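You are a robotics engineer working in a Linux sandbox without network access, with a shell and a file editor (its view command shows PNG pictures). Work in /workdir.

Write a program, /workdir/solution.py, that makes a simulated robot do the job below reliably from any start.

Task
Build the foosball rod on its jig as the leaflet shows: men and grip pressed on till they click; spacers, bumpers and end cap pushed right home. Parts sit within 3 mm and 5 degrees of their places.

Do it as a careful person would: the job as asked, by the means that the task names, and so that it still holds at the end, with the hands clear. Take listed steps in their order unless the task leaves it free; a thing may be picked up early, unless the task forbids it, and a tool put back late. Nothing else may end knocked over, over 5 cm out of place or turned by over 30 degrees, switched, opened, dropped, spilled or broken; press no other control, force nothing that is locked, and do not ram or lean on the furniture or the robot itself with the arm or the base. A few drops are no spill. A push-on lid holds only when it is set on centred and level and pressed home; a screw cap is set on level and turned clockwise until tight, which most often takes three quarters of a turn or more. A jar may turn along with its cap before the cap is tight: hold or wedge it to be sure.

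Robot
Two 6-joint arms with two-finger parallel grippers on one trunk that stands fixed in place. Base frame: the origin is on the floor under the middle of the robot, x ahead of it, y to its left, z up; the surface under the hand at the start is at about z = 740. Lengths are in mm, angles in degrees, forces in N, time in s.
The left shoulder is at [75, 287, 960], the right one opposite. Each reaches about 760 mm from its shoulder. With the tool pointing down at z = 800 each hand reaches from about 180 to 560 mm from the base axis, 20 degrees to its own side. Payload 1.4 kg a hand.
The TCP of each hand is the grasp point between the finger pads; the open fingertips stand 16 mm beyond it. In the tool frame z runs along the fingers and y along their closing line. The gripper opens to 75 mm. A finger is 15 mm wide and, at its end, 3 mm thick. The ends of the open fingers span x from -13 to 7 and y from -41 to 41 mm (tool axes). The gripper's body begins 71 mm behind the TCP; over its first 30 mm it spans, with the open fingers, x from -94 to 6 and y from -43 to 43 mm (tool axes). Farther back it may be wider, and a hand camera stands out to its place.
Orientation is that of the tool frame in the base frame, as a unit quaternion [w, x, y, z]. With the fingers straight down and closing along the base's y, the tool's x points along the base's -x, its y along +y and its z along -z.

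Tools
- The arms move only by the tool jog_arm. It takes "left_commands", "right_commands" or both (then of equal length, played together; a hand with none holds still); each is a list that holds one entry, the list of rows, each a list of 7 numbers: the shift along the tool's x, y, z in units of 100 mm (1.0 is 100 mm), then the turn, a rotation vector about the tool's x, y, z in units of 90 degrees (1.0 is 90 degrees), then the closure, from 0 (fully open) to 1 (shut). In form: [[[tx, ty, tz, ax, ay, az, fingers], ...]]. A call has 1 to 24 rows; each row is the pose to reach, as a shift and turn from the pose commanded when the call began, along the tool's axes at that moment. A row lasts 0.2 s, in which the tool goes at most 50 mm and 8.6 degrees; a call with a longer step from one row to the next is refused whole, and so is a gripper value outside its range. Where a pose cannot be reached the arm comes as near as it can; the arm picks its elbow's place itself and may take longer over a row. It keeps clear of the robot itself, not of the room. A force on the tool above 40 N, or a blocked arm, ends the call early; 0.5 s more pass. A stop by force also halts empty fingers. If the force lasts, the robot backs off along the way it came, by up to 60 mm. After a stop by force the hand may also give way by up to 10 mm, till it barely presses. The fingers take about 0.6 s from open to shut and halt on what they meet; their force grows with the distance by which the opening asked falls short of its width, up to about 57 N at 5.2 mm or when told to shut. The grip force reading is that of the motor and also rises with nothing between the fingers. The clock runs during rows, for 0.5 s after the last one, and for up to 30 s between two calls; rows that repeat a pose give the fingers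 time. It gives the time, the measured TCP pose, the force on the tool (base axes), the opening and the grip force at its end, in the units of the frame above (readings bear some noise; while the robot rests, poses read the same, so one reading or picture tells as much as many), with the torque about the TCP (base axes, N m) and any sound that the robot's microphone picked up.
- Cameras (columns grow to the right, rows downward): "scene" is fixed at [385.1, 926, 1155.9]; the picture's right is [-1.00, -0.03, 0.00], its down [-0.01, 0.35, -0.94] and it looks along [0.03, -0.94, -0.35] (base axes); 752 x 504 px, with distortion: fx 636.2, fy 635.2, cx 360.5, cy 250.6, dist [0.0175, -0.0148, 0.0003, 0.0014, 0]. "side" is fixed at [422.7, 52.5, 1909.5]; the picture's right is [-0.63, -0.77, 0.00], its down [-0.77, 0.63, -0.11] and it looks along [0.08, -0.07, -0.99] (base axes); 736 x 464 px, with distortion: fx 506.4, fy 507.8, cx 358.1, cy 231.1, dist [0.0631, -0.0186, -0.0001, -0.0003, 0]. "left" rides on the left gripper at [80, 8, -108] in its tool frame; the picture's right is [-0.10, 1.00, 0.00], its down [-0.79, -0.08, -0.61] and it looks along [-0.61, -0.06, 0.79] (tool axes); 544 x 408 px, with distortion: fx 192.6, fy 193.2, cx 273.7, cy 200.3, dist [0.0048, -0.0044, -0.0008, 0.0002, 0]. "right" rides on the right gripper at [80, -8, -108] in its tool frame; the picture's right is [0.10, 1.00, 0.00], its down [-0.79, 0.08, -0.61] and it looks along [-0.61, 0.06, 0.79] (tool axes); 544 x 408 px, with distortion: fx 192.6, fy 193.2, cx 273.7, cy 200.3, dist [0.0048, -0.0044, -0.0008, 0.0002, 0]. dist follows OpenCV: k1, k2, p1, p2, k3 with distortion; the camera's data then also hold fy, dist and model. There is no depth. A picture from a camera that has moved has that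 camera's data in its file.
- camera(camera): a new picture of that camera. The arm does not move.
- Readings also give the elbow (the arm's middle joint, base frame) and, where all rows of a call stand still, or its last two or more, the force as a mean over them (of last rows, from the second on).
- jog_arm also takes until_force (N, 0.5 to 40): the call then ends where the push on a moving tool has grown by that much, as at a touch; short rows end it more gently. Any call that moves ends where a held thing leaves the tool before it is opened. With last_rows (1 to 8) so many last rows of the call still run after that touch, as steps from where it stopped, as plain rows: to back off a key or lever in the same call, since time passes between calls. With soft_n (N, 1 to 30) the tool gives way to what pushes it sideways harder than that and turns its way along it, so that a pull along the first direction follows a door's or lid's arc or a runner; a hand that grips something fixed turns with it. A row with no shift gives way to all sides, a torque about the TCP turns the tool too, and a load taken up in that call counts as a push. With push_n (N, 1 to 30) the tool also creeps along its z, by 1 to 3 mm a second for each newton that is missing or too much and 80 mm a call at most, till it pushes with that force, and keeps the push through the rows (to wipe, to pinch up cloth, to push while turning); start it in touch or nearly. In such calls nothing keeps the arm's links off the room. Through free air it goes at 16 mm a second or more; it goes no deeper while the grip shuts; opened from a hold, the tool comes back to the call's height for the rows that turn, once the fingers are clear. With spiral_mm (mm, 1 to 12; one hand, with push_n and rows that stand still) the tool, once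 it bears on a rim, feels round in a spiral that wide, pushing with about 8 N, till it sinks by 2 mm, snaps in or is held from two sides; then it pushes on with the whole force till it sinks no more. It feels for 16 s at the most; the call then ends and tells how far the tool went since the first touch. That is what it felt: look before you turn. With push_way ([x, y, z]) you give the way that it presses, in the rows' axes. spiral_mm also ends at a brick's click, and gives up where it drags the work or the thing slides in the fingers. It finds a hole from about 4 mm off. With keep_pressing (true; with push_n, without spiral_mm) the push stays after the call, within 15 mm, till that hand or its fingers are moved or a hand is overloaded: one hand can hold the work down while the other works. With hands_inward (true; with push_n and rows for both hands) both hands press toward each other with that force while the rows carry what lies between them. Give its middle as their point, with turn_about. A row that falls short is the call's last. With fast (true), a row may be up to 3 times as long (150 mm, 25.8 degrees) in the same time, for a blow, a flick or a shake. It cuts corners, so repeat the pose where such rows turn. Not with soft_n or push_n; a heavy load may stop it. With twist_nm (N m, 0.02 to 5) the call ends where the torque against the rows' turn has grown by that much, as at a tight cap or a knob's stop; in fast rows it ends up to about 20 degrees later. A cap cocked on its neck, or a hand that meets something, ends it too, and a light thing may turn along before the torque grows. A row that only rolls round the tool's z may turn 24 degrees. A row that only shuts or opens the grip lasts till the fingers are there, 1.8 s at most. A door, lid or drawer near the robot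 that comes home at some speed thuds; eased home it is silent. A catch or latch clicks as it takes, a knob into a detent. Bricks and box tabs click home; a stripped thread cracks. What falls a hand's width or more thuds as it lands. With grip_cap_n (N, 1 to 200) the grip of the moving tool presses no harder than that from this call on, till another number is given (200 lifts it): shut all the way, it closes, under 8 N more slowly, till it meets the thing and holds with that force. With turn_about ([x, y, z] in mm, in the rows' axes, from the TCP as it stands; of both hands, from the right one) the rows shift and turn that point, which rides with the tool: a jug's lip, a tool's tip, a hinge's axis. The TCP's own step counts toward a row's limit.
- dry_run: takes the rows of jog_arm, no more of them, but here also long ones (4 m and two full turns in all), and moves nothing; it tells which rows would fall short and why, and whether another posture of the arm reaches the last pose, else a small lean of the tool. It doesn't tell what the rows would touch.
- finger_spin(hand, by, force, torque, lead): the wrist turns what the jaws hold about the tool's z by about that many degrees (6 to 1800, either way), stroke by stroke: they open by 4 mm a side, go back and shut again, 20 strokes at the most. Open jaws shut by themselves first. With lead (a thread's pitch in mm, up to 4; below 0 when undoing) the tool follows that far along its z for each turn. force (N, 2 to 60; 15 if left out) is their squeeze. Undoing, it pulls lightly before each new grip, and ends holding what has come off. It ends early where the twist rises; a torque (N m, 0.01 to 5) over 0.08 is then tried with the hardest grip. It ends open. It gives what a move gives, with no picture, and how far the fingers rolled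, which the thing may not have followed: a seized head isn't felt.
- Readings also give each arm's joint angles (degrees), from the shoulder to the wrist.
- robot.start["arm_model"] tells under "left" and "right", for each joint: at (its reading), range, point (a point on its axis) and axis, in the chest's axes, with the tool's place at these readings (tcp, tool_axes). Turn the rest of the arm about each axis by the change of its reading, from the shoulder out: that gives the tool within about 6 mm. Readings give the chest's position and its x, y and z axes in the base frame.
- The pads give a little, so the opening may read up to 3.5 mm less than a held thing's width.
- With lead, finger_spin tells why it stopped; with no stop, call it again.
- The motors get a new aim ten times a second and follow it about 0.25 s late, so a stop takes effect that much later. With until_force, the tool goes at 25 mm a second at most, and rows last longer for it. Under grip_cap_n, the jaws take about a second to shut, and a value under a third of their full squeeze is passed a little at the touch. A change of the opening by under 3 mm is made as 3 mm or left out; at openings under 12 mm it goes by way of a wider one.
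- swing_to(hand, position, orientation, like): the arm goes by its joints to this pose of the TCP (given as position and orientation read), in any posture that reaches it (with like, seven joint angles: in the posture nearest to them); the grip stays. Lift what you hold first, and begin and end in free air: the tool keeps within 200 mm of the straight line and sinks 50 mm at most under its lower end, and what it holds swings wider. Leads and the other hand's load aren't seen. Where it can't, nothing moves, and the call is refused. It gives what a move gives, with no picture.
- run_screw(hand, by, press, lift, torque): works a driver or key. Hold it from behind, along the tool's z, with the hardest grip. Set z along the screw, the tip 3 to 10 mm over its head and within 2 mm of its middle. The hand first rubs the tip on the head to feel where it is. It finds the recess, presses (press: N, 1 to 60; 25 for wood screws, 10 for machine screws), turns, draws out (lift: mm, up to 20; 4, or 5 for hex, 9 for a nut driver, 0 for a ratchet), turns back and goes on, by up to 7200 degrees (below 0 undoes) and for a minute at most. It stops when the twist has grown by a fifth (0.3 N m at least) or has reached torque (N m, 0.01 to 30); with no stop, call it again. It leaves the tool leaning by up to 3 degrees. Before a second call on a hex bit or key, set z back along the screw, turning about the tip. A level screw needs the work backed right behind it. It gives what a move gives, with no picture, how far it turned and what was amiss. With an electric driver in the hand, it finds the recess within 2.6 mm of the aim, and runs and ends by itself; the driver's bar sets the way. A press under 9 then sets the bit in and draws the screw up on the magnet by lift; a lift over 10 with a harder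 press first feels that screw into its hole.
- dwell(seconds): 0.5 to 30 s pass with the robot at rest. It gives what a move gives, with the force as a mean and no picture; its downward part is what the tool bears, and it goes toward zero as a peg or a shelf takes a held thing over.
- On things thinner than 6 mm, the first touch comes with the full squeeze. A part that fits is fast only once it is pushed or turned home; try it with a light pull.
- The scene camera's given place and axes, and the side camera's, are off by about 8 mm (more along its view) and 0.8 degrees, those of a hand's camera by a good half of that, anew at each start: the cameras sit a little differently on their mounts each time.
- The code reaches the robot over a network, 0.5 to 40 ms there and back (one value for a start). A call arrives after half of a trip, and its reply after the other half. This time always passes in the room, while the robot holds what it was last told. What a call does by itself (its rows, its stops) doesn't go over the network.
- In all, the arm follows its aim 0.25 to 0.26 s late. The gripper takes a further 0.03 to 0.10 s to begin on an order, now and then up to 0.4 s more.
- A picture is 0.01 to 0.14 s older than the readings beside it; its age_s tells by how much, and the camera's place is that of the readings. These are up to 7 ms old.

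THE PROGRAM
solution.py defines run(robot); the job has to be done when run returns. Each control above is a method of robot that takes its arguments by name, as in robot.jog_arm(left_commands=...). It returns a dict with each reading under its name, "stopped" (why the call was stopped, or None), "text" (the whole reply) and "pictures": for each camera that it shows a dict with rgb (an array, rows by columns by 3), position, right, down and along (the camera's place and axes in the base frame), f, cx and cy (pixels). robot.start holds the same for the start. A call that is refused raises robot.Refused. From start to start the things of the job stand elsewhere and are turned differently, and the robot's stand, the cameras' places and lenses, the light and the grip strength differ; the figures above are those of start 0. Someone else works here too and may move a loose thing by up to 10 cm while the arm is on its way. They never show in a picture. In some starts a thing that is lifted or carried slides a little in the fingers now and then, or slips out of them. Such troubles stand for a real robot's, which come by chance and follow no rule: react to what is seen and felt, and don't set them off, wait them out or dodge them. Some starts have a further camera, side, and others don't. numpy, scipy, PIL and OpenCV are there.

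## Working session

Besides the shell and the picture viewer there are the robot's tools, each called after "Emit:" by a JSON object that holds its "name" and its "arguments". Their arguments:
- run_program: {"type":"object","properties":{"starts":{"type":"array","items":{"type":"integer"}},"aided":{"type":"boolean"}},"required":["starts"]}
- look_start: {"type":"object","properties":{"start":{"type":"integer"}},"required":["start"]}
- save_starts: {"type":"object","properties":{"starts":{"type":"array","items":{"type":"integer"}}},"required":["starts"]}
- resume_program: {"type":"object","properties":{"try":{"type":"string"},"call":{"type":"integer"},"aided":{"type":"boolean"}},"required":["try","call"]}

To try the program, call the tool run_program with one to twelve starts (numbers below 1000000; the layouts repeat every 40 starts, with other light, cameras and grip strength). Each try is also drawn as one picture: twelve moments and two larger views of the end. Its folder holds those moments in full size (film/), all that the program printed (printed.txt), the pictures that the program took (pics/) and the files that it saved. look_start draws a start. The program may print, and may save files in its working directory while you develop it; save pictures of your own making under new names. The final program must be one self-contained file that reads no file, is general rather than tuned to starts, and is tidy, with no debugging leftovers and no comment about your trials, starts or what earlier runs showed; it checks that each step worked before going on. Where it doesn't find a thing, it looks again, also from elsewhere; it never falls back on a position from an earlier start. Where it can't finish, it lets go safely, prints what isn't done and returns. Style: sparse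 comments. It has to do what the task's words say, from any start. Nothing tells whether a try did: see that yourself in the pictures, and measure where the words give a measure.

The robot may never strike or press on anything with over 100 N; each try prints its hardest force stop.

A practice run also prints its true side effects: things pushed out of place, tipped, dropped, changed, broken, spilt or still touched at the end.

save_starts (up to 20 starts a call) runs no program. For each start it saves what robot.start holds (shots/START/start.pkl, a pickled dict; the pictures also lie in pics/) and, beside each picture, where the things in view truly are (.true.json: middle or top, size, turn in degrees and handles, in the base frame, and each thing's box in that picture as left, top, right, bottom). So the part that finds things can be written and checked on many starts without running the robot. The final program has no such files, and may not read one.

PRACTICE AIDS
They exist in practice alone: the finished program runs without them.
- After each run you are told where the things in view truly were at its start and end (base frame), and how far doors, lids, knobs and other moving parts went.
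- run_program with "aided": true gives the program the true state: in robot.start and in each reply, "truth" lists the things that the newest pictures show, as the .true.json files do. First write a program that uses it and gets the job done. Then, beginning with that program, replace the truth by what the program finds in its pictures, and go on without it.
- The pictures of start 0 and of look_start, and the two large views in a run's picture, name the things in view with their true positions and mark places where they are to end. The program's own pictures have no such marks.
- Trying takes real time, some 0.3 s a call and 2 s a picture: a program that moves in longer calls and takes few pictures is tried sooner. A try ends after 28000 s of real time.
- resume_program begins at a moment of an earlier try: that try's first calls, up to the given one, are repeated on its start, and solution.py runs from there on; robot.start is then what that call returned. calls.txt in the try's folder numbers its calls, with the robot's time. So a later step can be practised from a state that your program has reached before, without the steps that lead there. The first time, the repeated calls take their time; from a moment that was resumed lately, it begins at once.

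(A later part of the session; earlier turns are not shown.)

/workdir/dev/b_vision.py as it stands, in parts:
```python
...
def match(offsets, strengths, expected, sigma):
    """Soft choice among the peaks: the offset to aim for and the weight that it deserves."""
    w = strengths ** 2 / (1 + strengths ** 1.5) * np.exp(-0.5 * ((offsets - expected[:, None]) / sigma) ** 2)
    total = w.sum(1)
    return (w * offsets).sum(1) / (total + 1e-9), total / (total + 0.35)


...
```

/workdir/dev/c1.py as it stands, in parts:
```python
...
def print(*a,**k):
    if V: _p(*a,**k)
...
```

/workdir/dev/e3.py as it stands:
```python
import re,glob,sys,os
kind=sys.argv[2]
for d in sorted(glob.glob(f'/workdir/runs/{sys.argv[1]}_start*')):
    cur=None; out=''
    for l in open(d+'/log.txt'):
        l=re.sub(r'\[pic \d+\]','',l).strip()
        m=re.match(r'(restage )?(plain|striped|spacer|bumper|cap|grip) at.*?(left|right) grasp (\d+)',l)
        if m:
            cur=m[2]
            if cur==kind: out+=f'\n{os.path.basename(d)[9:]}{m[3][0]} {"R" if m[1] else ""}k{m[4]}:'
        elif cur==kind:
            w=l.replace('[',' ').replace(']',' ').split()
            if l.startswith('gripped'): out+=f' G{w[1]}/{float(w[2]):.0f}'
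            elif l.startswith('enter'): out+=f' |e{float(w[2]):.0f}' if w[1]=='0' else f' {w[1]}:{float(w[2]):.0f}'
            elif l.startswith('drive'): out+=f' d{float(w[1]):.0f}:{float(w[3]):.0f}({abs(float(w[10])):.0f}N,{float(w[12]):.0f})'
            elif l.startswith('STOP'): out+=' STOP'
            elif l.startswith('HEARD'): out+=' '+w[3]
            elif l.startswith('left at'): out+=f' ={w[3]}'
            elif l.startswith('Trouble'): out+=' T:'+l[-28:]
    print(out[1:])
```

```bash
cd /workdir; for k in spacer bumper cap grip; do echo "#### $k"; python3 dev/e3.py 023 $k | cut -c1-420; done
```

```text
#### spacer
1l k155: G25.6/31 STOP T:cer slipped out of the hand.
1l k109: G26.0/25 |e10 d0:189(1N,26) d0:162(1N,26) d0:117(1N,26) d0:72(1N,26) d0:28(0N,26) d0:1(1N,26) d0:1(1N,26) d3:1(4N,26) d6:0(7N,26) =259.2
1r k59: G25.4/30 |e-13 2:-12 4:-12 |e-2 2:-1 4:6 |e10 d0:30(2N,25) d3:22(2N,25) d1:12(3N,25) d2:2(3N,25) =-428.1 T:isn't where it was expected. T:acer: a spacer wasn't found. T:acer: a spacer wasn't found. T:acer: a spacer wasn't found. T:acer: a spacer wasn't found. T:acer: a spacer wasn't found. T:acer: a spacer wasn't found.
10l k155: G26.2/26 |e9 d0:190(1N,25) d0:168(1N,25) d0:123(0N,25) d0:79(0N,25) d0:42(1N,25) d0:2(1N,25) d0:2(1N,25) d3:1(4N,25) d6:1(7N,25) =261.9
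10r k11: T:isn't where it was expected.
10r k59: G25.4/27 |e8 d0:192(1N,25) d0:170(1N,25) d0:126(1N,25) d0:82(1N,25) d0:38(0N,25) d0:3(1N,25) d0:2(1N,25) d3:-2(4N,25) d6:-2(7N,25) =-262.
11l k300: G25.9/30 |e8 d0:25(0N,26) d0:0(0N,26) =421.5 G25.9/29 d0:149(1N,26) d0:126(0N,26) d0:82(0N,26) d0:38(0N,26) d0:1(0N,26) d0:0(1N,26) d3:1(4N,26) d6:1(7N,26) =262.2
11r k12: G25.9/30 |e8 2:20 d0:180(1N,26) d0:155(0N,26) d0:111(1N,26) d0:66(0N,26) d0:20(0N,26) d0:1(1N,26) d0:2(2N,26) d3:2(4N,26) d6:-0(7N,26) =-260.8
14l k110: G25.8/27 |e5 2:17 d0:183(2N,26) d1:154(1N,26) d0:109(1N,26) d0:65(1N,26) d0:20(1N,26) d0:1(0N,26) d0:-1(1N,26) d3:-2(4N,26) d6:-2(7N,26) =259.7
14r k59: G25.5/27 |e7 2:18 d0:182(0N,25) d0:160(1N,25) d0:115(0N,25) d0:74(0N,25) d0:29(0N,25) d0:3(1N,25) d0:4(3N,25) d3:3(5N,25) d6:3(8N,25) =-264. G25.2/27 d0:2(0N,25) d3:1(4N,25) d6:1(7N,25) =-260.
15l k36: G26.0/31 |e7 2:19 d0:179(1N,26) d0:155(1N,26) d0:110(0N,26) d0:66(0N,26) d0:22(1N,26) d0:1(0N,26) d0:-1(1N,26) d3:-1(5N,26) d6:-1(7N,26) =260.2
15r k106: G29.0/30 |e7 2:21 d0:178(0N,25) d0:156(1N,25) d0:112(1N,25) d0:68(0N,25) d0:25(0N,25) d0:1(0N,25) d0:-0(1N,25) d3:-0(4N,25) d6:-1(6N,25) =-260.
16l k108: G26.0/26 |e8 2:21 d0:180(1N,26) d0:159(1N,26) d0:113(0N,26) d0:69(0N,26) d0:26(0N,26) d0:2(0N,26) d0:-0(1N,26) d3:-1(4N,26) d6:-1(8N,26) =259.5
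16r k37: G26.0/26 STOP T:hand was stopped on its way. T:cer slipped out of the hand.
16r k109: G26.0/31 |e8 2:15 d0:183(1N,26) d0:159(0N,26) d0:114(1N,26) d0:69(0N,26) d0:24(0N,26) d0:2(1N,26) d0:1(1N,26) d3:1(4N,26) d6:1(7N,26) =-261.6
2l k441: G25.5/30 |e9 d0:24(1N,25) d0:1(1N,25) =425.8 G26.0/28 d0:153(1N,26) d0:128(0N,26) d0:83(0N,26) d0:40(0N,26) d0:0(0N,26) d0:-1(1N,26) d3:-1(4N,26) d6:-2(8N,26) =259.9
2r k107: G25.7/29 |e9 d0:191(1N,26) d0:168(1N,26) d0:123(1N,26) d0:77(1N,26) d0:32(0N,26) d0:1(1N,26) d0:-1(0N,26) d3:-1(4N,26) d6:-1(7N,26) =-259.8
3l k11: G25.4/27 |e9 d0:189(1N,25) d0:164(1N,25) d0:119(1N,25) d0:73(0N,25) d0:29(0N,25) d0:0(0N,25) d0:-0(1N,25) d3:-2(4N,25) d6:-2(7N,25) =259.5
3r k157: G25.4/27 |e2 2:3 4:4 |e10 d0:190(1N,25) d0:168(1N,25) d0:122(1N,25) d0:78(1N,25) d0:33(0N,25) d0:6(1N,25) d0:6(1N,25) d3:0(4N,25) d6:-0(7N,25) =-259.3
4l k60: G25.5/28 |e7 2:14 d0:186(1N,25) d0:162(0N,25) d0:117(0N,25) d0:72(0N,25) d0:27(0N,25) d0:2(0N,25) d0:1(1N,25) d3:1(4N,25) d6:2(9N,25) =260.1
4r k157: T:isn't where it was expected.
4r k109: G25.8/29 |e7 2:16 d0:183(1N,26) d0:159(1N,26) d0:116(1N,26) d0:72(1N,26) d0:28(0N,26) d0:1(1N,26) d0:0(1N,26) d3:0(4N,26) d6:0(7N,26) =-260.5
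6l k155: G25.7/30 |e-2 2:-2 4:-1 |e-2 2:-2 4:-1 |e-3 2:-2 4:-1 |e-2 2:-2 4:-1 |e-2 2:-2 4:-1 |e-2 2:-1 4:-1 T:pacer doesn't go on the rod.
6l k23: G26.1/29 |e8 2:18 d0:180(1N,26) d0:156(1N,26) d0:111(1N,26) d0:66(0N,26) d0:21(0N,26) d0:-1(1N,26) d0:-1(2N,26) d3:-2(4N,26) d6:-2(7N,26) =259.6
6r k107: G25.7/31 |e6 2:17 d0:181(1N,25) d0:158(1N,25) d0:116(1N,25) d0:75(1N,25) d0:30(1N,25) d0:0(0N,25) d0:-0(1N,25) d3:-0(4N,25) d6:-1(7N,25) =-262.
7l k109: G25.8/27 STOP T:hand was stopped on its way. thud
7r Rk37: G25.5/27
7l k335: T:doesn't get where it should.
7l k323: G25.8/26 |e4 2:6 4:19 d0:17(1N,26) d0:2(1N,26) =427.5 G26.2/28 d0:155(0N,26) d0:132(0N,26) d0:87(0N,26) d0:43(0N,26) d0:2(0N,26) d0:0(0N,26) d3:-0(3N,26) d6:-3(6N,26) =259.8 T:acer: a spacer wasn't found. T:acer: a spacer wasn't found. T:acer: a spacer wasn't found. T:acer: a spacer wasn't found. T:acer: a spacer wasn't found. T:acer: a spacer wasn't found. T:acer: a spacer wasn't found.
9l k107: G25.2/27 |e9 d0:191(0N,25) d0:170(1N,25) d0:126(0N,25) d0:84(1N,25) d0:41(0N,25) d0:2(1N,25) d0:1(1N,25) d3:1(4N,25) d6:-2(7N,25) =259.7
9r k107: G28.4/27 |e3 2:5 4:6 |e3 2:4 4:4 |e4 2:5 4:4 |e3 2:4 4:5 |e3 2:2 4:4 |e3 2:3 4:4 T:pacer doesn't go on the rod.
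9r k96: G25.5/28 |e7 2:20 d0:180(1N,25) d0:158(1N,25) d0:111(0N,25) d0:67(0N,25) d0:24(0N,25) d0:0(0N,25) d0:-0(1N,25) d3:-1(4N,25) d6:-2(7N,25) =-260.5
#### bumper

10l k6: T:isn't where it was expected.
10l Rk258: G23.8/10
10l k144: G23.7/10 |e1 3:2 5:3 7:3 9:4 11:4 13:4 STOP 16:1 STOP 19:3 STOP 22:3 |e4 3:19 d0:181(3N,26) d3:178(4N,26) d6:176(7N,26) d9:174(13N,26) STOP d12:177(1N,26) =449.2 G26.9/15 d0:164(1N,26) d0:142(1N,26) d0:101(1N,26) d0:57(1N,26) d0:14(0N,26) d0:1(1N,26) d0:-2(1N,26) d3:-2(4N,26) d6:-2(7N,26) d9:-3(10N,26) d12:-3(13N,26) d14:-4(15N,26) =274.7
10r k11: G24.6/8 |e3 3:5 5:17 d0:180(2N,26) d3:178(4N,26) d6:176(5N,26) d9:175(9N,26) d12:172(11N,26) d14:169(14N,26) =-447.9 G26.7/16 d0:166(1N,26) d0:143(0N,26) d0:100(1N,26) d0:55(0N,26) d0:49(8N,26) d3:29(1N,26) d0:13(0N,26) d0:1(0N,26) d0:-1(1N,26) d3:-2(5N,26) d6:-2(8N,26) d9:-3(11N,26) d12:-3(15N,26) d14:-4(16N,26) =-274.3
11l k155: G25.4/7 |e3 3:16 d0:177(1N,26) d0:158(1N,26) d0:119(1N,26) d0:77(1N,26) d0:36(1N,26) d0:4(1N,26) d0:2(1N,26) d3:0(3N,26) d6:-1(6N,26) d9:-1(10N,26) d12:-1(13N,26) d14:-1(15N,26) =274.8
11r k11: G24.6/9 |e2 3:3 5:4 7:4 9:6 11:6 13:6 16:6 19:6 22:6 |e3 3:2 5:3 7:3 9:4 11:4 13:4 16:4 19:4 22:4 |e4 3:4 5:5 7:5 9:6 11:6 13:6 16:6 19:6 22:6 |e4 3:4 5:5 7:5 9:6 11:6 13:7 16:6 19:6 22:6 |e4 3:4 5:5 7:5 9:4 11:4 13:5 16:6 19:5 22:5 |e4 3:4 5:5 7:4 9:6 11:6 13:6 16:6 19:6 22:6 T:umper doesn't go on the rod.
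11r k167: G25.1/9 |e5 3:6 5:6 7:21 d0:170(2N,27) d1:151(1N,27) d0:112(1N,27) d0:69(1N,27) d0:27(1N,27) d0:4(1N,27) d0:3(0N,27) d3:2(3N,27) d6:2(6N,27) d9:0(9N,27) d12:-1(13N,27) d14:-1(15N,27) =-274.5
14l k110: G26.6/8 STOP T:hand was stopped on its way. T:per slipped out of the hand.
14l Rk394: G17.4/11
14l k145: G17.9/11 |e9 d0:189(3N,15) d3:187(3N,15) d6:188(8N,15) d9:188(10N,15) d12:186(11N,15) d14:187(16N,15) T:isn't where it was expected.
14l k160: T:isn't where it was expected.
14l Rk598: G23.8/10
14l Rk482: G23.5/10
14l k144: G23.5/12 |e4 3:5 5:15 d0:181(2N,27) d3:180(3N,27) d6:179(6N,27) d9:177(8N,27) d12:176(12N,27) d14:173(13N,27) =448.8 G26.6/16 d0:164(1N,26) d0:144(2N,26) d0:98(1N,26) d0:56(1N,26) d0:12(1N,26) d0:6(1N,26) d3:-1(4N,26) d3:-1(5N,26) d6:-1(7N,26) d9:-2(10N,26) d12:-2(13N,26) d14:-2(16N,26) =273.9
14r k13: G24.1/17 |e2 3:3 5:3 7:3 9:4 11:4 13:4 16:4 19:4 22:4 |e3 3:3 5:3 7:3 9:4 11:3 13:4 16:4 19:4 22:4 |e4 3:4 5:4 7:3 9:5 11:4 13:4 16:4 19:4 22:5 |e4 3:4 5:4 7:4 9:4 11:5 13:5 16:5 19:5 22:5 |e4 3:4 5:4 7:4 9:6 11:6 13:6 16:5 19:6 22:6 |e3 3:2 5:3 7:4 9:4 11:3 13:3 16:3 19:4 22:4 T:umper doesn't go on the rod.
14r k23: G24.9/13 |e4 3:5 5:20 d0:177(2N,26) d3:173(3N,26) d6:171(6N,26) d9:166(9N,26) d8:149(6N,26) d5:115(3N,26) d2:73(1N,26) d0:30(1N,26) d0:6(1N,26) d0:6(0N,26) d3:5(4N,26) d6:4(6N,26) d9:2(9N,26) d12:-0(12N,26) d14:0(16N,26) =-275.5
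15l k155: G24.2/10 |e3 3:4 5:38 d0:153(0N,27) d0:132(1N,27) d0:90(0N,27) d0:49(1N,27) d0:7(0N,27) d0:4(0N,27) d3:-0(3N,27) d6:-1(6N,27) d9:-0(10N,27) d12:-1(13N,27) d14:-0(15N,27) =274.5
15r k106: G27.4/9 |e4 3:7 5:7 7:20 d0:177(1N,27) d3:176(3N,27) d6:172(5N,27) d9:168(9N,27) d8:154(7N,27) d6:125(6N,27) d5:83(5N,27) d4:43(4N,27) d3:6(4N,27) d3:6(3N,27) d6:5(6N,27) d9:4(9N,27) d12:3(11N,27) d14:0(13N,27) =-277.9 G27.4/8 d0:1(1N,27) d3:-2(4N,27) d6:-2(7N,27) d9:-2(10N,27) d12:-3(13N,27) d14:-3(15N,27) =-274.2
16l k109: G24.2/11 |e4 3:20 d0:173(1N,26) d0:154(2N,26) d1:111(1N,26) d0:69(1N,26) d0:28(1N,26) d0:2(0N,26) d0:1(1N,26) d3:-0(4N,26) d6:-1(7N,26) d9:-2(10N,26) d12:-2(13N,26) d14:-3(15N,26) =275.9
16r k11: G25.8/9 |e2 3:4 5:4 7:4 9:5 11:6 13:6 16:6 19:7 22:6 |e3 3:20 d0:171(1N,26) d0:147(0N,26) d0:104(1N,26) d0:59(1N,26) d0:14(1N,26) d0:1(0N,26) d0:0(1N,26) d3:0(4N,26) d6:-0(7N,26) d9:-1(10N,26) d12:-1(13N,26) d14:-2(16N,26) =-274.6
2l k13: G24.2/9 |e2 3:2 5:2 7:2 |e2 3:3 5:2 7:3 |e2 3:2 5:2 7:3 9:2 11:3 13:4 16:4 19:4 22:4 |e4 3:5 5:21 d0:170(1N,27) d0:150(1N,27) d0:111(0N,27) d0:69(1N,27) d0:29(1N,27) d0:4(0N,27) d0:3(0N,27) d3:-0(3N,27) d6:-1(6N,27) d9:-1(10N,27) d12:-2(13N,27) d14:-2(16N,27) =276.2
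2r Rk1305: T:isn't where it was expected.
2r Rk1306: G17.4/11
2r k96: G27.0/9 |e6 3:9 d0:184(1N,26) d0:172(2N,26) d4:171(4N,26) d6:170(6N,26) d10:166(9N,26) d12:162(12N,26) d14:155(14N,26) d12:136(10N,26) d9:106(9N,26) d8:63(7N,26) d6:21(6N,26) d5:2(5N,26) d4:2(4N,26) d7:1(7N,26) d10:-1(10N,26) d13:-3(12N,26) d14:-4(14N,26) =-274.8
3l k155: G25.2/7 |e4 3:20 d0:176(1N,26) d3:170(2N,26) d1:158(2N,26) d1:129(2N,26) d1:88(1N,26) d0:51(1N,26) d0:10(1N,26) d0:4(1N,26) d0:4(1N,26) d3:2(3N,26) d6:0(6N,26) d9:-2(9N,26) d12:-4(12N,26) d14:-5(15N,26) =275.8
3r Rk1264: G17.6/9
3r k98: G23.9/11 |e4 3:6 5:21 d0:174(1N,27) d3:169(2N,27) d2:159(2N,27) d1:134(2N,27) d1:95(2N,27) d1:63(3N,27) d2:31(4N,27) d3:2(2N,27) d1:2(2N,27) d4:1(4N,27) d7:-1(7N,27) d10:-2(11N,27) d13:-2(14N,27) d14:-2(15N,27) =-275.3
4l k13: G24.5/8 |e3 3:4 5:4 7:15 d0:183(2N,27) d3:182(2N,27) d6:182(6N,27) d9:181(9N,27) d12:180(11N,27) d14:179(13N,27) =452.5 G27.5/10 d0:167(0N,27) d0:144(0N,27) d0:100(0N,27) d0:56(0N,27) d0:11(0N,27) d0:1(0N,27) d0:-2(1N,27) d3:-1(5N,27) d6:-1(7N,27) d9:-0(11N,27) d12:-0(14N,27) d14:0(16N,27) =275.5
4r k107: G23.8/11 |e2 3:2 5:4 7:3 9:4 11:4 13:4 16:4 19:4 22:4 |e2 3:4 5:4 7:29 d0:160(1N,26) d0:139(1N,26) d0:97(2N,26) d0:53(1N,26) d0:8(0N,26) d0:2(0N,26) d0:-1(1N,26) d3:-1(4N,26) d6:-1(7N,26) d9:-1(10N,26) d12:-1(13N,26) d14:-1(15N,26) =-274.1
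6l k155: G24.1/10 |e3 3:4 5:5 7:5 9:6 11:6 13:7 16:7 STOP 19:4 STOP 22:5 |e5 3:6 5:33 d0:167(3N,27) d3:157(2N,27) d1:153(4N,27) d4:142(3N,27) d2:125(2N,27) d1:106(3N,27) d2:63(3N,27) d2:23(3N,26) d2:5(3N,26) d2:4(3N,26) d5:3(6N,26) d8:1(9N,26) d11:-0(13N,26) STOP d14:9(15N,26) T:isn't where it was expected. G27.1/11 d0:0(0N,26) d3:-2(4N,26) d6:-2(7N,26) d9:-3(10N,26) d12:-4(13N,26) d14:-4(15N,26) =275.6
6r k89: T:isn't where it was expected.
6r k90: T:isn't where it was expected.
6r k89: T:isn't where it was expected.
6r k90: T:isn't where it was expected.
6r k90: G26.7/10 |e-0 3:12 d0:188(3N,26) d3:187(3N,26) d6:187(7N,26) d9:186(9N,26) d12:185(12N,26) d14:186(16N,26) =-466.3 G27.7/14 d0:191(2N,27) d3:190(3N,27) d6:189(6N,27) d9:189(11N,27) d12:188(14N,27) d14:187(15N,27) T:isn't where it was expected. G27.4/8 d0:187(2N,27) d3:185(2N,27) d6:185(6N,27) d9:183(8N,27) d12:183(12N,27) STOP d14:188(2N,27) =-466.6

9l k13: G26.1/9 |e4 3:5 5:7 7:21 d0:178(2N,26) d3:176(2N,26) d6:176(6N,26) d9:174(9N,26) d12:170(11N,26) d14:166(14N,26) d13:145(11N,26) d10:112(9N,26) d8:68(8N,26) d7:25(6N,26) d5:1(4N,26) d3:1(3N,26) d6:1(6N,26) d9:0(10N,26) d12:-0(13N,26) d14:-2(15N,26) =276.5
9r k157: G23.8/12 |e1 3:3 5:3 7:4 9:4 11:4 13:5 STOP 16:3 STOP 19:2 STOP 22:3 |e4 3:16 d0:180(3N,26) d3:171(5N,26) d4:151(4N,26) d4:117(3N,26) d2:76(4N,26) d3:36(4N,26) d3:6(4N,26) d3:6(4N,26) d6:5(7N,26) d9:4(10N,26) d12:3(12N,26) d14:2(15N,26) =-283.4 G27.0/10 d0:3(0N,26) d0:0(1N,26) d3:-1(4N,26) d6:-2(7N,26) d9:-3(10N,26) d12:-4(13N,26) d14:-4(16N,26) =-276.
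#### cap

10l k109: G23.4/8 |e6 3:17 d0:5(0N,24) d3:3(2N,24) d6:2(6N,24) d9:0(9N,24) d12:-1(13N,24) STOP d15:11(16N,24) =457.
11l k109: G23.0/7 |e8 3:20 d0:2(1N,24) d3:-0(4N,24) d6:-0(8N,24) d9:-1(10N,24) d12:-1(14N,24) d15:-1(17N,24) d17:-1(18N,24) =456.7
14l k109: G22.7/8 |e8 3:19 d0:4(0N,24) d3:3(4N,24) d6:2(7N,24) d9:0(9N,24) d12:-1(13N,24) d15:-1(16N,24) d17:-1(18N,24) =456.8
15l k109: G22.3/10 |e8 d0:3(1N,24) d0:2(1N,24) d3:-0(4N,24) d6:-0(7N,24) d9:-0(11N,24) d12:-0(14N,24) d15:-1(16N,24) d17:-1(19N,24) =456.1
16l k109: G22.8/8 |e8 3:21 d0:-0(0N,24) d3:-0(3N,24) d6:-1(7N,24) d9:-1(10N,24) d12:-2(13N,24) d15:-3(15N,24) d17:-3(18N,24) =456.5
2l k13: G23.7/8 |e3 3:4 5:4 7:3 9:4 11:4 13:4 16:4 19:5 22:5 |e3 3:4 5:4 7:4 9:4 11:5 13:4 16:4 19:5 22:5 |e3 3:4 5:4 7:4 9:4 11:5 13:4 16:4 19:5 22:5 |e8 3:18 d0:4(1N,24) d3:2(3N,24) d6:-0(6N,24) d9:-2(9N,24) d12:-2(12N,24) d15:-2(16N,24) d17:-2(19N,24) =456.7
3l k109: G23.1/8 |e7 3:22 d0:-1(1N,24) d3:-2(4N,24) d6:-3(7N,24) d9:-3(10N,24) d12:-4(13N,24) d15:-5(16N,24) STOP d17:10(19N,24) =456.7
4l k13: G21.5/19 |e7 3:18 d0:4(1N,24) d3:2(4N,24) d6:2(7N,24) d9:1(9N,24) d12:1(13N,24) d15:1(16N,24) d17:2(18N,24) =456.2


9l k13: G22.6/8 |e2 3:4 5:6 7:22 d0:0(1N,24) d3:0(4N,24) d6:0(7N,24) d9:0(10N,24) d12:-0(14N,24) d15:-1(16N,24) d17:-1(17N,24) =456.4
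#### grip

10r k202: G33.8/21 |e5 3:7 5:21 d0:55(1N,32) d3:53(3N,32) d6:50(5N,32) d9:47(9N,32) d12:12(7N,32) d6:-3(7N,32) d6:-4(8N,32) d9:-5(10N,32) d12:-5(14N,32) d15:-6(17N,32) snap d18:-8(19N,32) =-440.6
11r k202: G34.3/21 |e2 3:3 5:3 7:4 9:4 11:4 13:4 16:4 19:4 22:3 |e1 3:2 5:2 7:2 |e1 3:1 5:2 7:2 |e3 3:3 5:3 7:3 9:4 11:3 13:3 16:4 19:4 22:4 |e2 3:2 5:1 7:2 |e2 3:2 5:2 7:2 T: grip doesn't go on the rod.
11r k194: G32.1/21 |e4 3:5 5:16 d0:62(2N,32) d3:61(4N,32) d6:60(6N,32) d9:57(8N,32) d12:55(11N,32) d15:53(15N,32) d18:-1(9N,32) d8:-0(12N,32) d11:-1(14N,32) d14:-1(16N,32) snap d17:-2(19N,32) =-441.3
14r k203: G29.1/22 |e4 3:6 5:22 d0:54(1N,32) d3:51(3N,32) d6:46(4N,32) d3:37(4N,32) d3:10(3N,32) d2:6(2N,32) d5:6(5N,32) d8:-0(8N,32) d11:-1(11N,32) d14:-0(15N,32) snap d17:-1(18N,31) =-440.8
15r k202: G32.2/23 |e2 3:5 5:5 7:4 9:5 11:6 13:5 16:6 19:6 22:6 |e1 3:1 5:1 7:1 |e1 3:2 5:0 7:1 |e3 3:1 5:2 7:2 |e2 3:1 5:2 7:2 |e2 3:3 5:3 7:2 T: grip doesn't go on the rod.
15r k194: G31.5/21 |e2 3:2 5:2 7:3 9:3 11:2 13:3 16:3 19:4 22:4 |e2 3:3 5:2 7:3 9:4 11:3 13:3 16:4 19:4 22:3 |e2 3:2 5:1 7:2 |e2 3:2 5:2 7:2 |e5 3:5 5:24 d0:51(1N,32) d3:48(4N,32) d6:43(6N,32) d5:28(5N,32) d4:-0(3N,32) d2:-1(2N,32) d5:-1(6N,32) d8:-1(9N,32) d11:-1(12N,32) d14:-1(16N,32) snap d17:-2(17N,32) =-443.
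16r k202: G32.2/23 |e6 3:26 d0:47(2N,29) d1:26(3N,29) d2:10(3N,29) d2:9(4N,29) d5:-14(2N,29) d2:-15(3N,29) d4:-32(3N,29) d8:-83(0N,29) d10:-149(1N,29) d14:-227(1N,28) d16:-320(3N,28) d20:-432(0N,28) d22:-564(1N,27) d26:-715(2N,26) d28:-818(1N,26) d30:-846(0N,26) T:isn't where it was expected. T:ies where it can't be taken. T:ies where it can't be taken. T:ies where it can't be taken. T:ies where it can't be taken. T:
2r k10: G32.0/24 |e5 3:18 d0:59(3N,32) d3:56(2N,32) d6:55(6N,32) d9:52(8N,32) d12:48(10N,32) d15:36(12N,32) d11:12(8N,32) d7:-2(6N,32) d5:-2(6N,32) d8:-2(10N,32) d11:-2(13N,32) d14:-2(15N,32) snap d17:-3(19N,32) =-438.9
3r k10: G31.5/24 |e2 3:4 5:4 7:5 9:4 11:4 13:5 STOP 16:2 STOP 19:5 STOP 22:5 |e1 3:1 5:2 7:1 |e2 3:4 5:4 7:3 9:3 11:3 13:4 STOP 16:4 STOP 19:4 STOP 22:3 |e3 3:3 5:3 7:3 9:3 11:3 13:3 16:4 STOP 19:2 STOP 22:2 |e1 3:2 5:1 7:2 |e1 3:2 5:2 7:2 T: grip doesn't go on the rod.
3r k2: G30.2/24 |e3 3:5 5:18 d0:56(2N,32) d1:43(3N,32) d2:15(4N,32) d3:12(5N,32) d6:-0(5N,32) d4:1(7N,32) d7:0(9N,32) d10:-0(12N,32) d13:-1(14N,32) snap d16:-2(17N,32) =-441.5
4r k202: G31.2/20 |e3 3:6 5:6 7:20 d0:58(2N,32) d3:56(3N,32) d6:56(6N,32) d9:54(9N,32) d12:25(7N,32) d6:-2(4N,32) d3:-1(6N,32) d6:-2(8N,32) d9:-1(12N,32) d12:-1(14N,32) d15:-1(17N,32) snap d18:-2(21N,32) =-439.8


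9r k106: G32.2/21 |e3 3:6 5:21 d0:55(2N,32) d3:52(2N,32) d6:51(6N,32) d9:37(7N,32) d6:14(3N,32) d2:-2(2N,32) d1:-1(2N,32) d4:-1(6N,32) d7:-2(8N,32) d10:-2(12N,32) d13:-3(14N,32) d16:-4(17N,32) snap d17:-5(19N,32) =-442.
```

```bash
cd /workdir; python3 - <<'E'
import re,glob,collections
import numpy as np
S=collections.defaultdict(list)
for d in sorted(glob.glob('runs/02[23]_start*')):
    cur=None
    for l in open(d+'/log.txt'):
        l2=re.sub(r'\[pic \d+\]','',l).strip()
        m=re.match(r'(restage )?(plain|striped|spacer|bumper|cap|grip) at',l2)
        if m: cur=m[2]
        if l2.startswith('refind'):
            w=l2.split(); S[cur].append(float(w[1]))
            if float(w[1])<0.45: print(d[5:],cur,re.sub(r'\s+',' ',l)[:80])
for k,v in S.items(): print(k,len(v),np.percentile(v,[2,5,10,25,50]).round(2))
E
grep -n "checkpoint\|^bumper\|^grip\|^cap\|^rod grasp" runs/023_start11/log.txt | tail -22 | cut -c1-110
```

```text
022_start20 None  refind 0.16 245 [-2.9 4.6 -0.1 -0.5 0. -3. ] 
022_start22 None  refind 0.03 279 [ 0.5 -0.1 0. 0. 0.1 -0.1] 
023_start1 plain  refind 0.06 266 [-0.8 1.4 -0.1 0. -0. -0.6] 
023_start1 spacer  refind 0.36 73 [-0.6 0.8 -0.1 3.4 -1. -0.2] 
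023_start10 striped  refind 0.30 192 [ 0.3 0.2 -0.2 -0.1 -0. -0.4] 
023_start10 striped  refind 0.30 192 [ 0.7 -0.1 -0.5 -0.4 0.2 -0.3] 
023_start10 striped  refind 0.30 208 [ 0.6 -0.6 -0.2 -0.3 -0. 0.3] 
023_start10 striped  refind 0.34 245 [-0.7 -0.4 -0.8 0.1 0.7 -0.5] 
023_start10 striped  refind 0.36 252 [-0.2 -0.6 -0. 0.2 0.3 0.3] 
023_start10 striped  refind 0.35 252 [ 0.2 0.1 -0.3 -0.1 0.3 -0.1] 
023_start10 striped  refind 0.40 248 [-0. 0.2 -0.3 0.3 0.3 -0.1] 
023_start10 striped  refind 0.40 239 [-0.3 -1.1 -0.3 0.3 0.5 0.7] 
023_start10 striped  refind 0.43 240 [ 0.4 -0.2 -0.6 0.1 0.4 -0.3] 
023_start10 striped  refind 0.44 215 [ 0.7 -1.9 -0.1 -0.3 0.1 -0.2] 
023_start10 striped  refind 0.44 239 [ 0.2 -0. -0.2 0.1 0.2 -0. ] 
023_start10 spacer  refind 0.31 98 [-0.2 0. 0. -0.5 0.5 0.8] 
023_start10 bumper  refind 0.00 59 [0. 0. 0. 0. 0. 0.] 
023_start11 plain  refind 0.13 316 [-0.6 2.5 0.3 0.5 -0.4 -3.2] 
023_start14 bumper  refind 0.42 78 [ 3.2 -5.5 -0.7 -6.2 -0.2 3.2] 
023_start14 bumper  refind 0.41 108 [ 1.4 -1.6 -0.4 -3.4 1.5 -6.5] 
023_start14 bumper  refind 0.20 84 [-0.6 -1.4 -0.5 -0.4 -0. 0.3] 
023_start14 bumper  refind 0.02 76 [-0.1 0.8 0.1 -0.2 0.5 0.3] 
023_start16 grip  refind 0.00 0 [0. 0. 0. 0. 0. 0.] 
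023_start2 plain  refind 0.04 213 [ 1.1 -0.2 0. 0. 0.1 -0.4] 
023_start2 striped  refind 0.38 204 [ 5.4 -1.3 -0.9 -0.6 -0. -0. ] 
023_start2 striped  refind 0.36 208 [ 1.3 -1.2 -1. -0.8 0.3 -0.2] 
023_start2 spacer  refind 0.40 107 [-0.1 -0.3 0. -0.9 0.9 -0.4] 
023_start2 bumper  refind 0.38 28 [-2. -0.1 -0.6 1.5 -0.1 -0.4] 
023_start2 bumper  refind 0.40 73 [-6.5 -2. -1.7 -5.8 -1.7 1. ] 
023_start4 plain  refind 0.05 268 [-0.1 -3.4 0.3 -0. 0. -0.3] 
023_start4 spacer  refind 0.42 92 [-1.7 2.1 -0.2 -3.2 2.4 1.5] 
023_start4 spacer  refind 0.33 110 [-0.3 -0.4 -0. -1.3 -0.4 -0.3] 
023_start4 spacer  refind 0.36 103 [-0.7 -0.7 -0.1 -1.3 3.6 -3.9] 
023_start4 spacer  refind 0.41 27 [ 0.3 -0.3 0.1 0. -0.1 0.2] 
023_start6 spacer  refind 0.43 110 [-0.2 1.1 -0. -1. 0.3 -1.6] 
023_start6 bumper  refind 0.37 77 [-0.7 4.4 -0.6 -0.2 -0. 0. ] 
023_start6 bumper  refind 0.43 66 [-1.2 0.6 -0.9 -0.3 0. -0. ] 
023_start6 bumper  refind 0.00 70 [-0. -0. 0. 0. 0. 0.] 
023_start6 bumper  refind 0.00 57 [-0. 0.1 -0. 0. 0. 0. ] 
023_start6 bumper  refind 0.00 72 [0. 0. 0. 0. 0. 0.] 
023_start6 bumper  refind 0.00 63 [ 0.2 -0.2 -0. -0. -0. 0. ] 
023_start6 bumper  refind 0.00 55 [-0.1 -0. 0.1 -0.3 -0.4 -0.1] 
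023_start6 bumper  refind 0.35 75 [-1.5 -1.9 -1.4 0.1 -0.2 0.1] 
023_start6 bumper  refind 0.40 76 [-1.5 -7.2 -1.5 0.1 -0.2 0.4] 
023_start7 striped  refind 0.44 318 [ 1.6 -0.4 -0.4 0.4 -0.1 0.1] 
023_start7 spacer  refind 0.43 114 [-0.4 1.5 -0.3 2. 3.1 2.1] 
023_start7 spacer  refind 0.44 119 [-0.1 1. 0.1 3.3 0.4 1.3] 
None 53 [0.18 0.58 0.6  0.66 0.69]
plain 274 [0.5  0.58 0.59 0.63 0.67]
striped 189 [0.35 0.41 0.49 0.59 0.65]
spacer 104 [0.36 0.41 0.45 0.53 0.59]
bumper 129 [0.   0.09 0.41 0.54 0.64]
cap 27 [0.69 0.7  0.71 0.73 0.75]
grip 36 [0.39 0.55 0.62 0.64 0.67]
356:rod grasp right [np.float64(180.0), np.float64(10.0), np.float64(0.0), np.float64(1.0), np.float64(0.77940
386:== checkpoint 339 t=486.3 cpu=49
422:== checkpoint 371 t=526.6 cpu=52
447:== checkpoint 393 t=559.8 cpu=55
480:== checkpoint 422 t=594.6 cpu=58
505:== checkpoint 446 t=629.2 cpu=60
530:== checkpoint 470 t=664.4 cpu=63
559:== checkpoint 496 t=701.0 cpu=65
579:== checkpoint 517 t=726.4 cpu=65
616:== checkpoint 549 t=777.5 cpu=67
617:bumper at [-185.  420.   29.] [-0.01  1.   -0.  ] left grasp 155 cost 1.1
664:== checkpoint 590 t=832.9 cpu=70
665:bumper at [-185. -420.   29.] [-0.  1.  0.] right grasp 11 cost 1.0
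787:== checkpoint 707 t=998.9 cpu=75
809:bumper at [-185. -363.   33.] [ 0.01  1.   -0.  ] right grasp 167 cost 1.0
858:== checkpoint 778 t=1096.5 cpu=80
859:cap at [-121.  395.   28.] [ 0.01 -1.   -0.  ] left grasp 109 cost 1.1
901:== checkpoint 812 t=1140.7 cpu=82
902:grip at [-121. -395.   31.] [0. 1. 0.] right grasp 202 cost 2.5
1008:== checkpoint 905 t=1270.5 cpu=86
1029:grip at [-121. -394.   31.] [ 0. -1. -0.] right grasp 194 cost 2.6
1073:== checkpoint 968 t=1372.6 cpu=92
```

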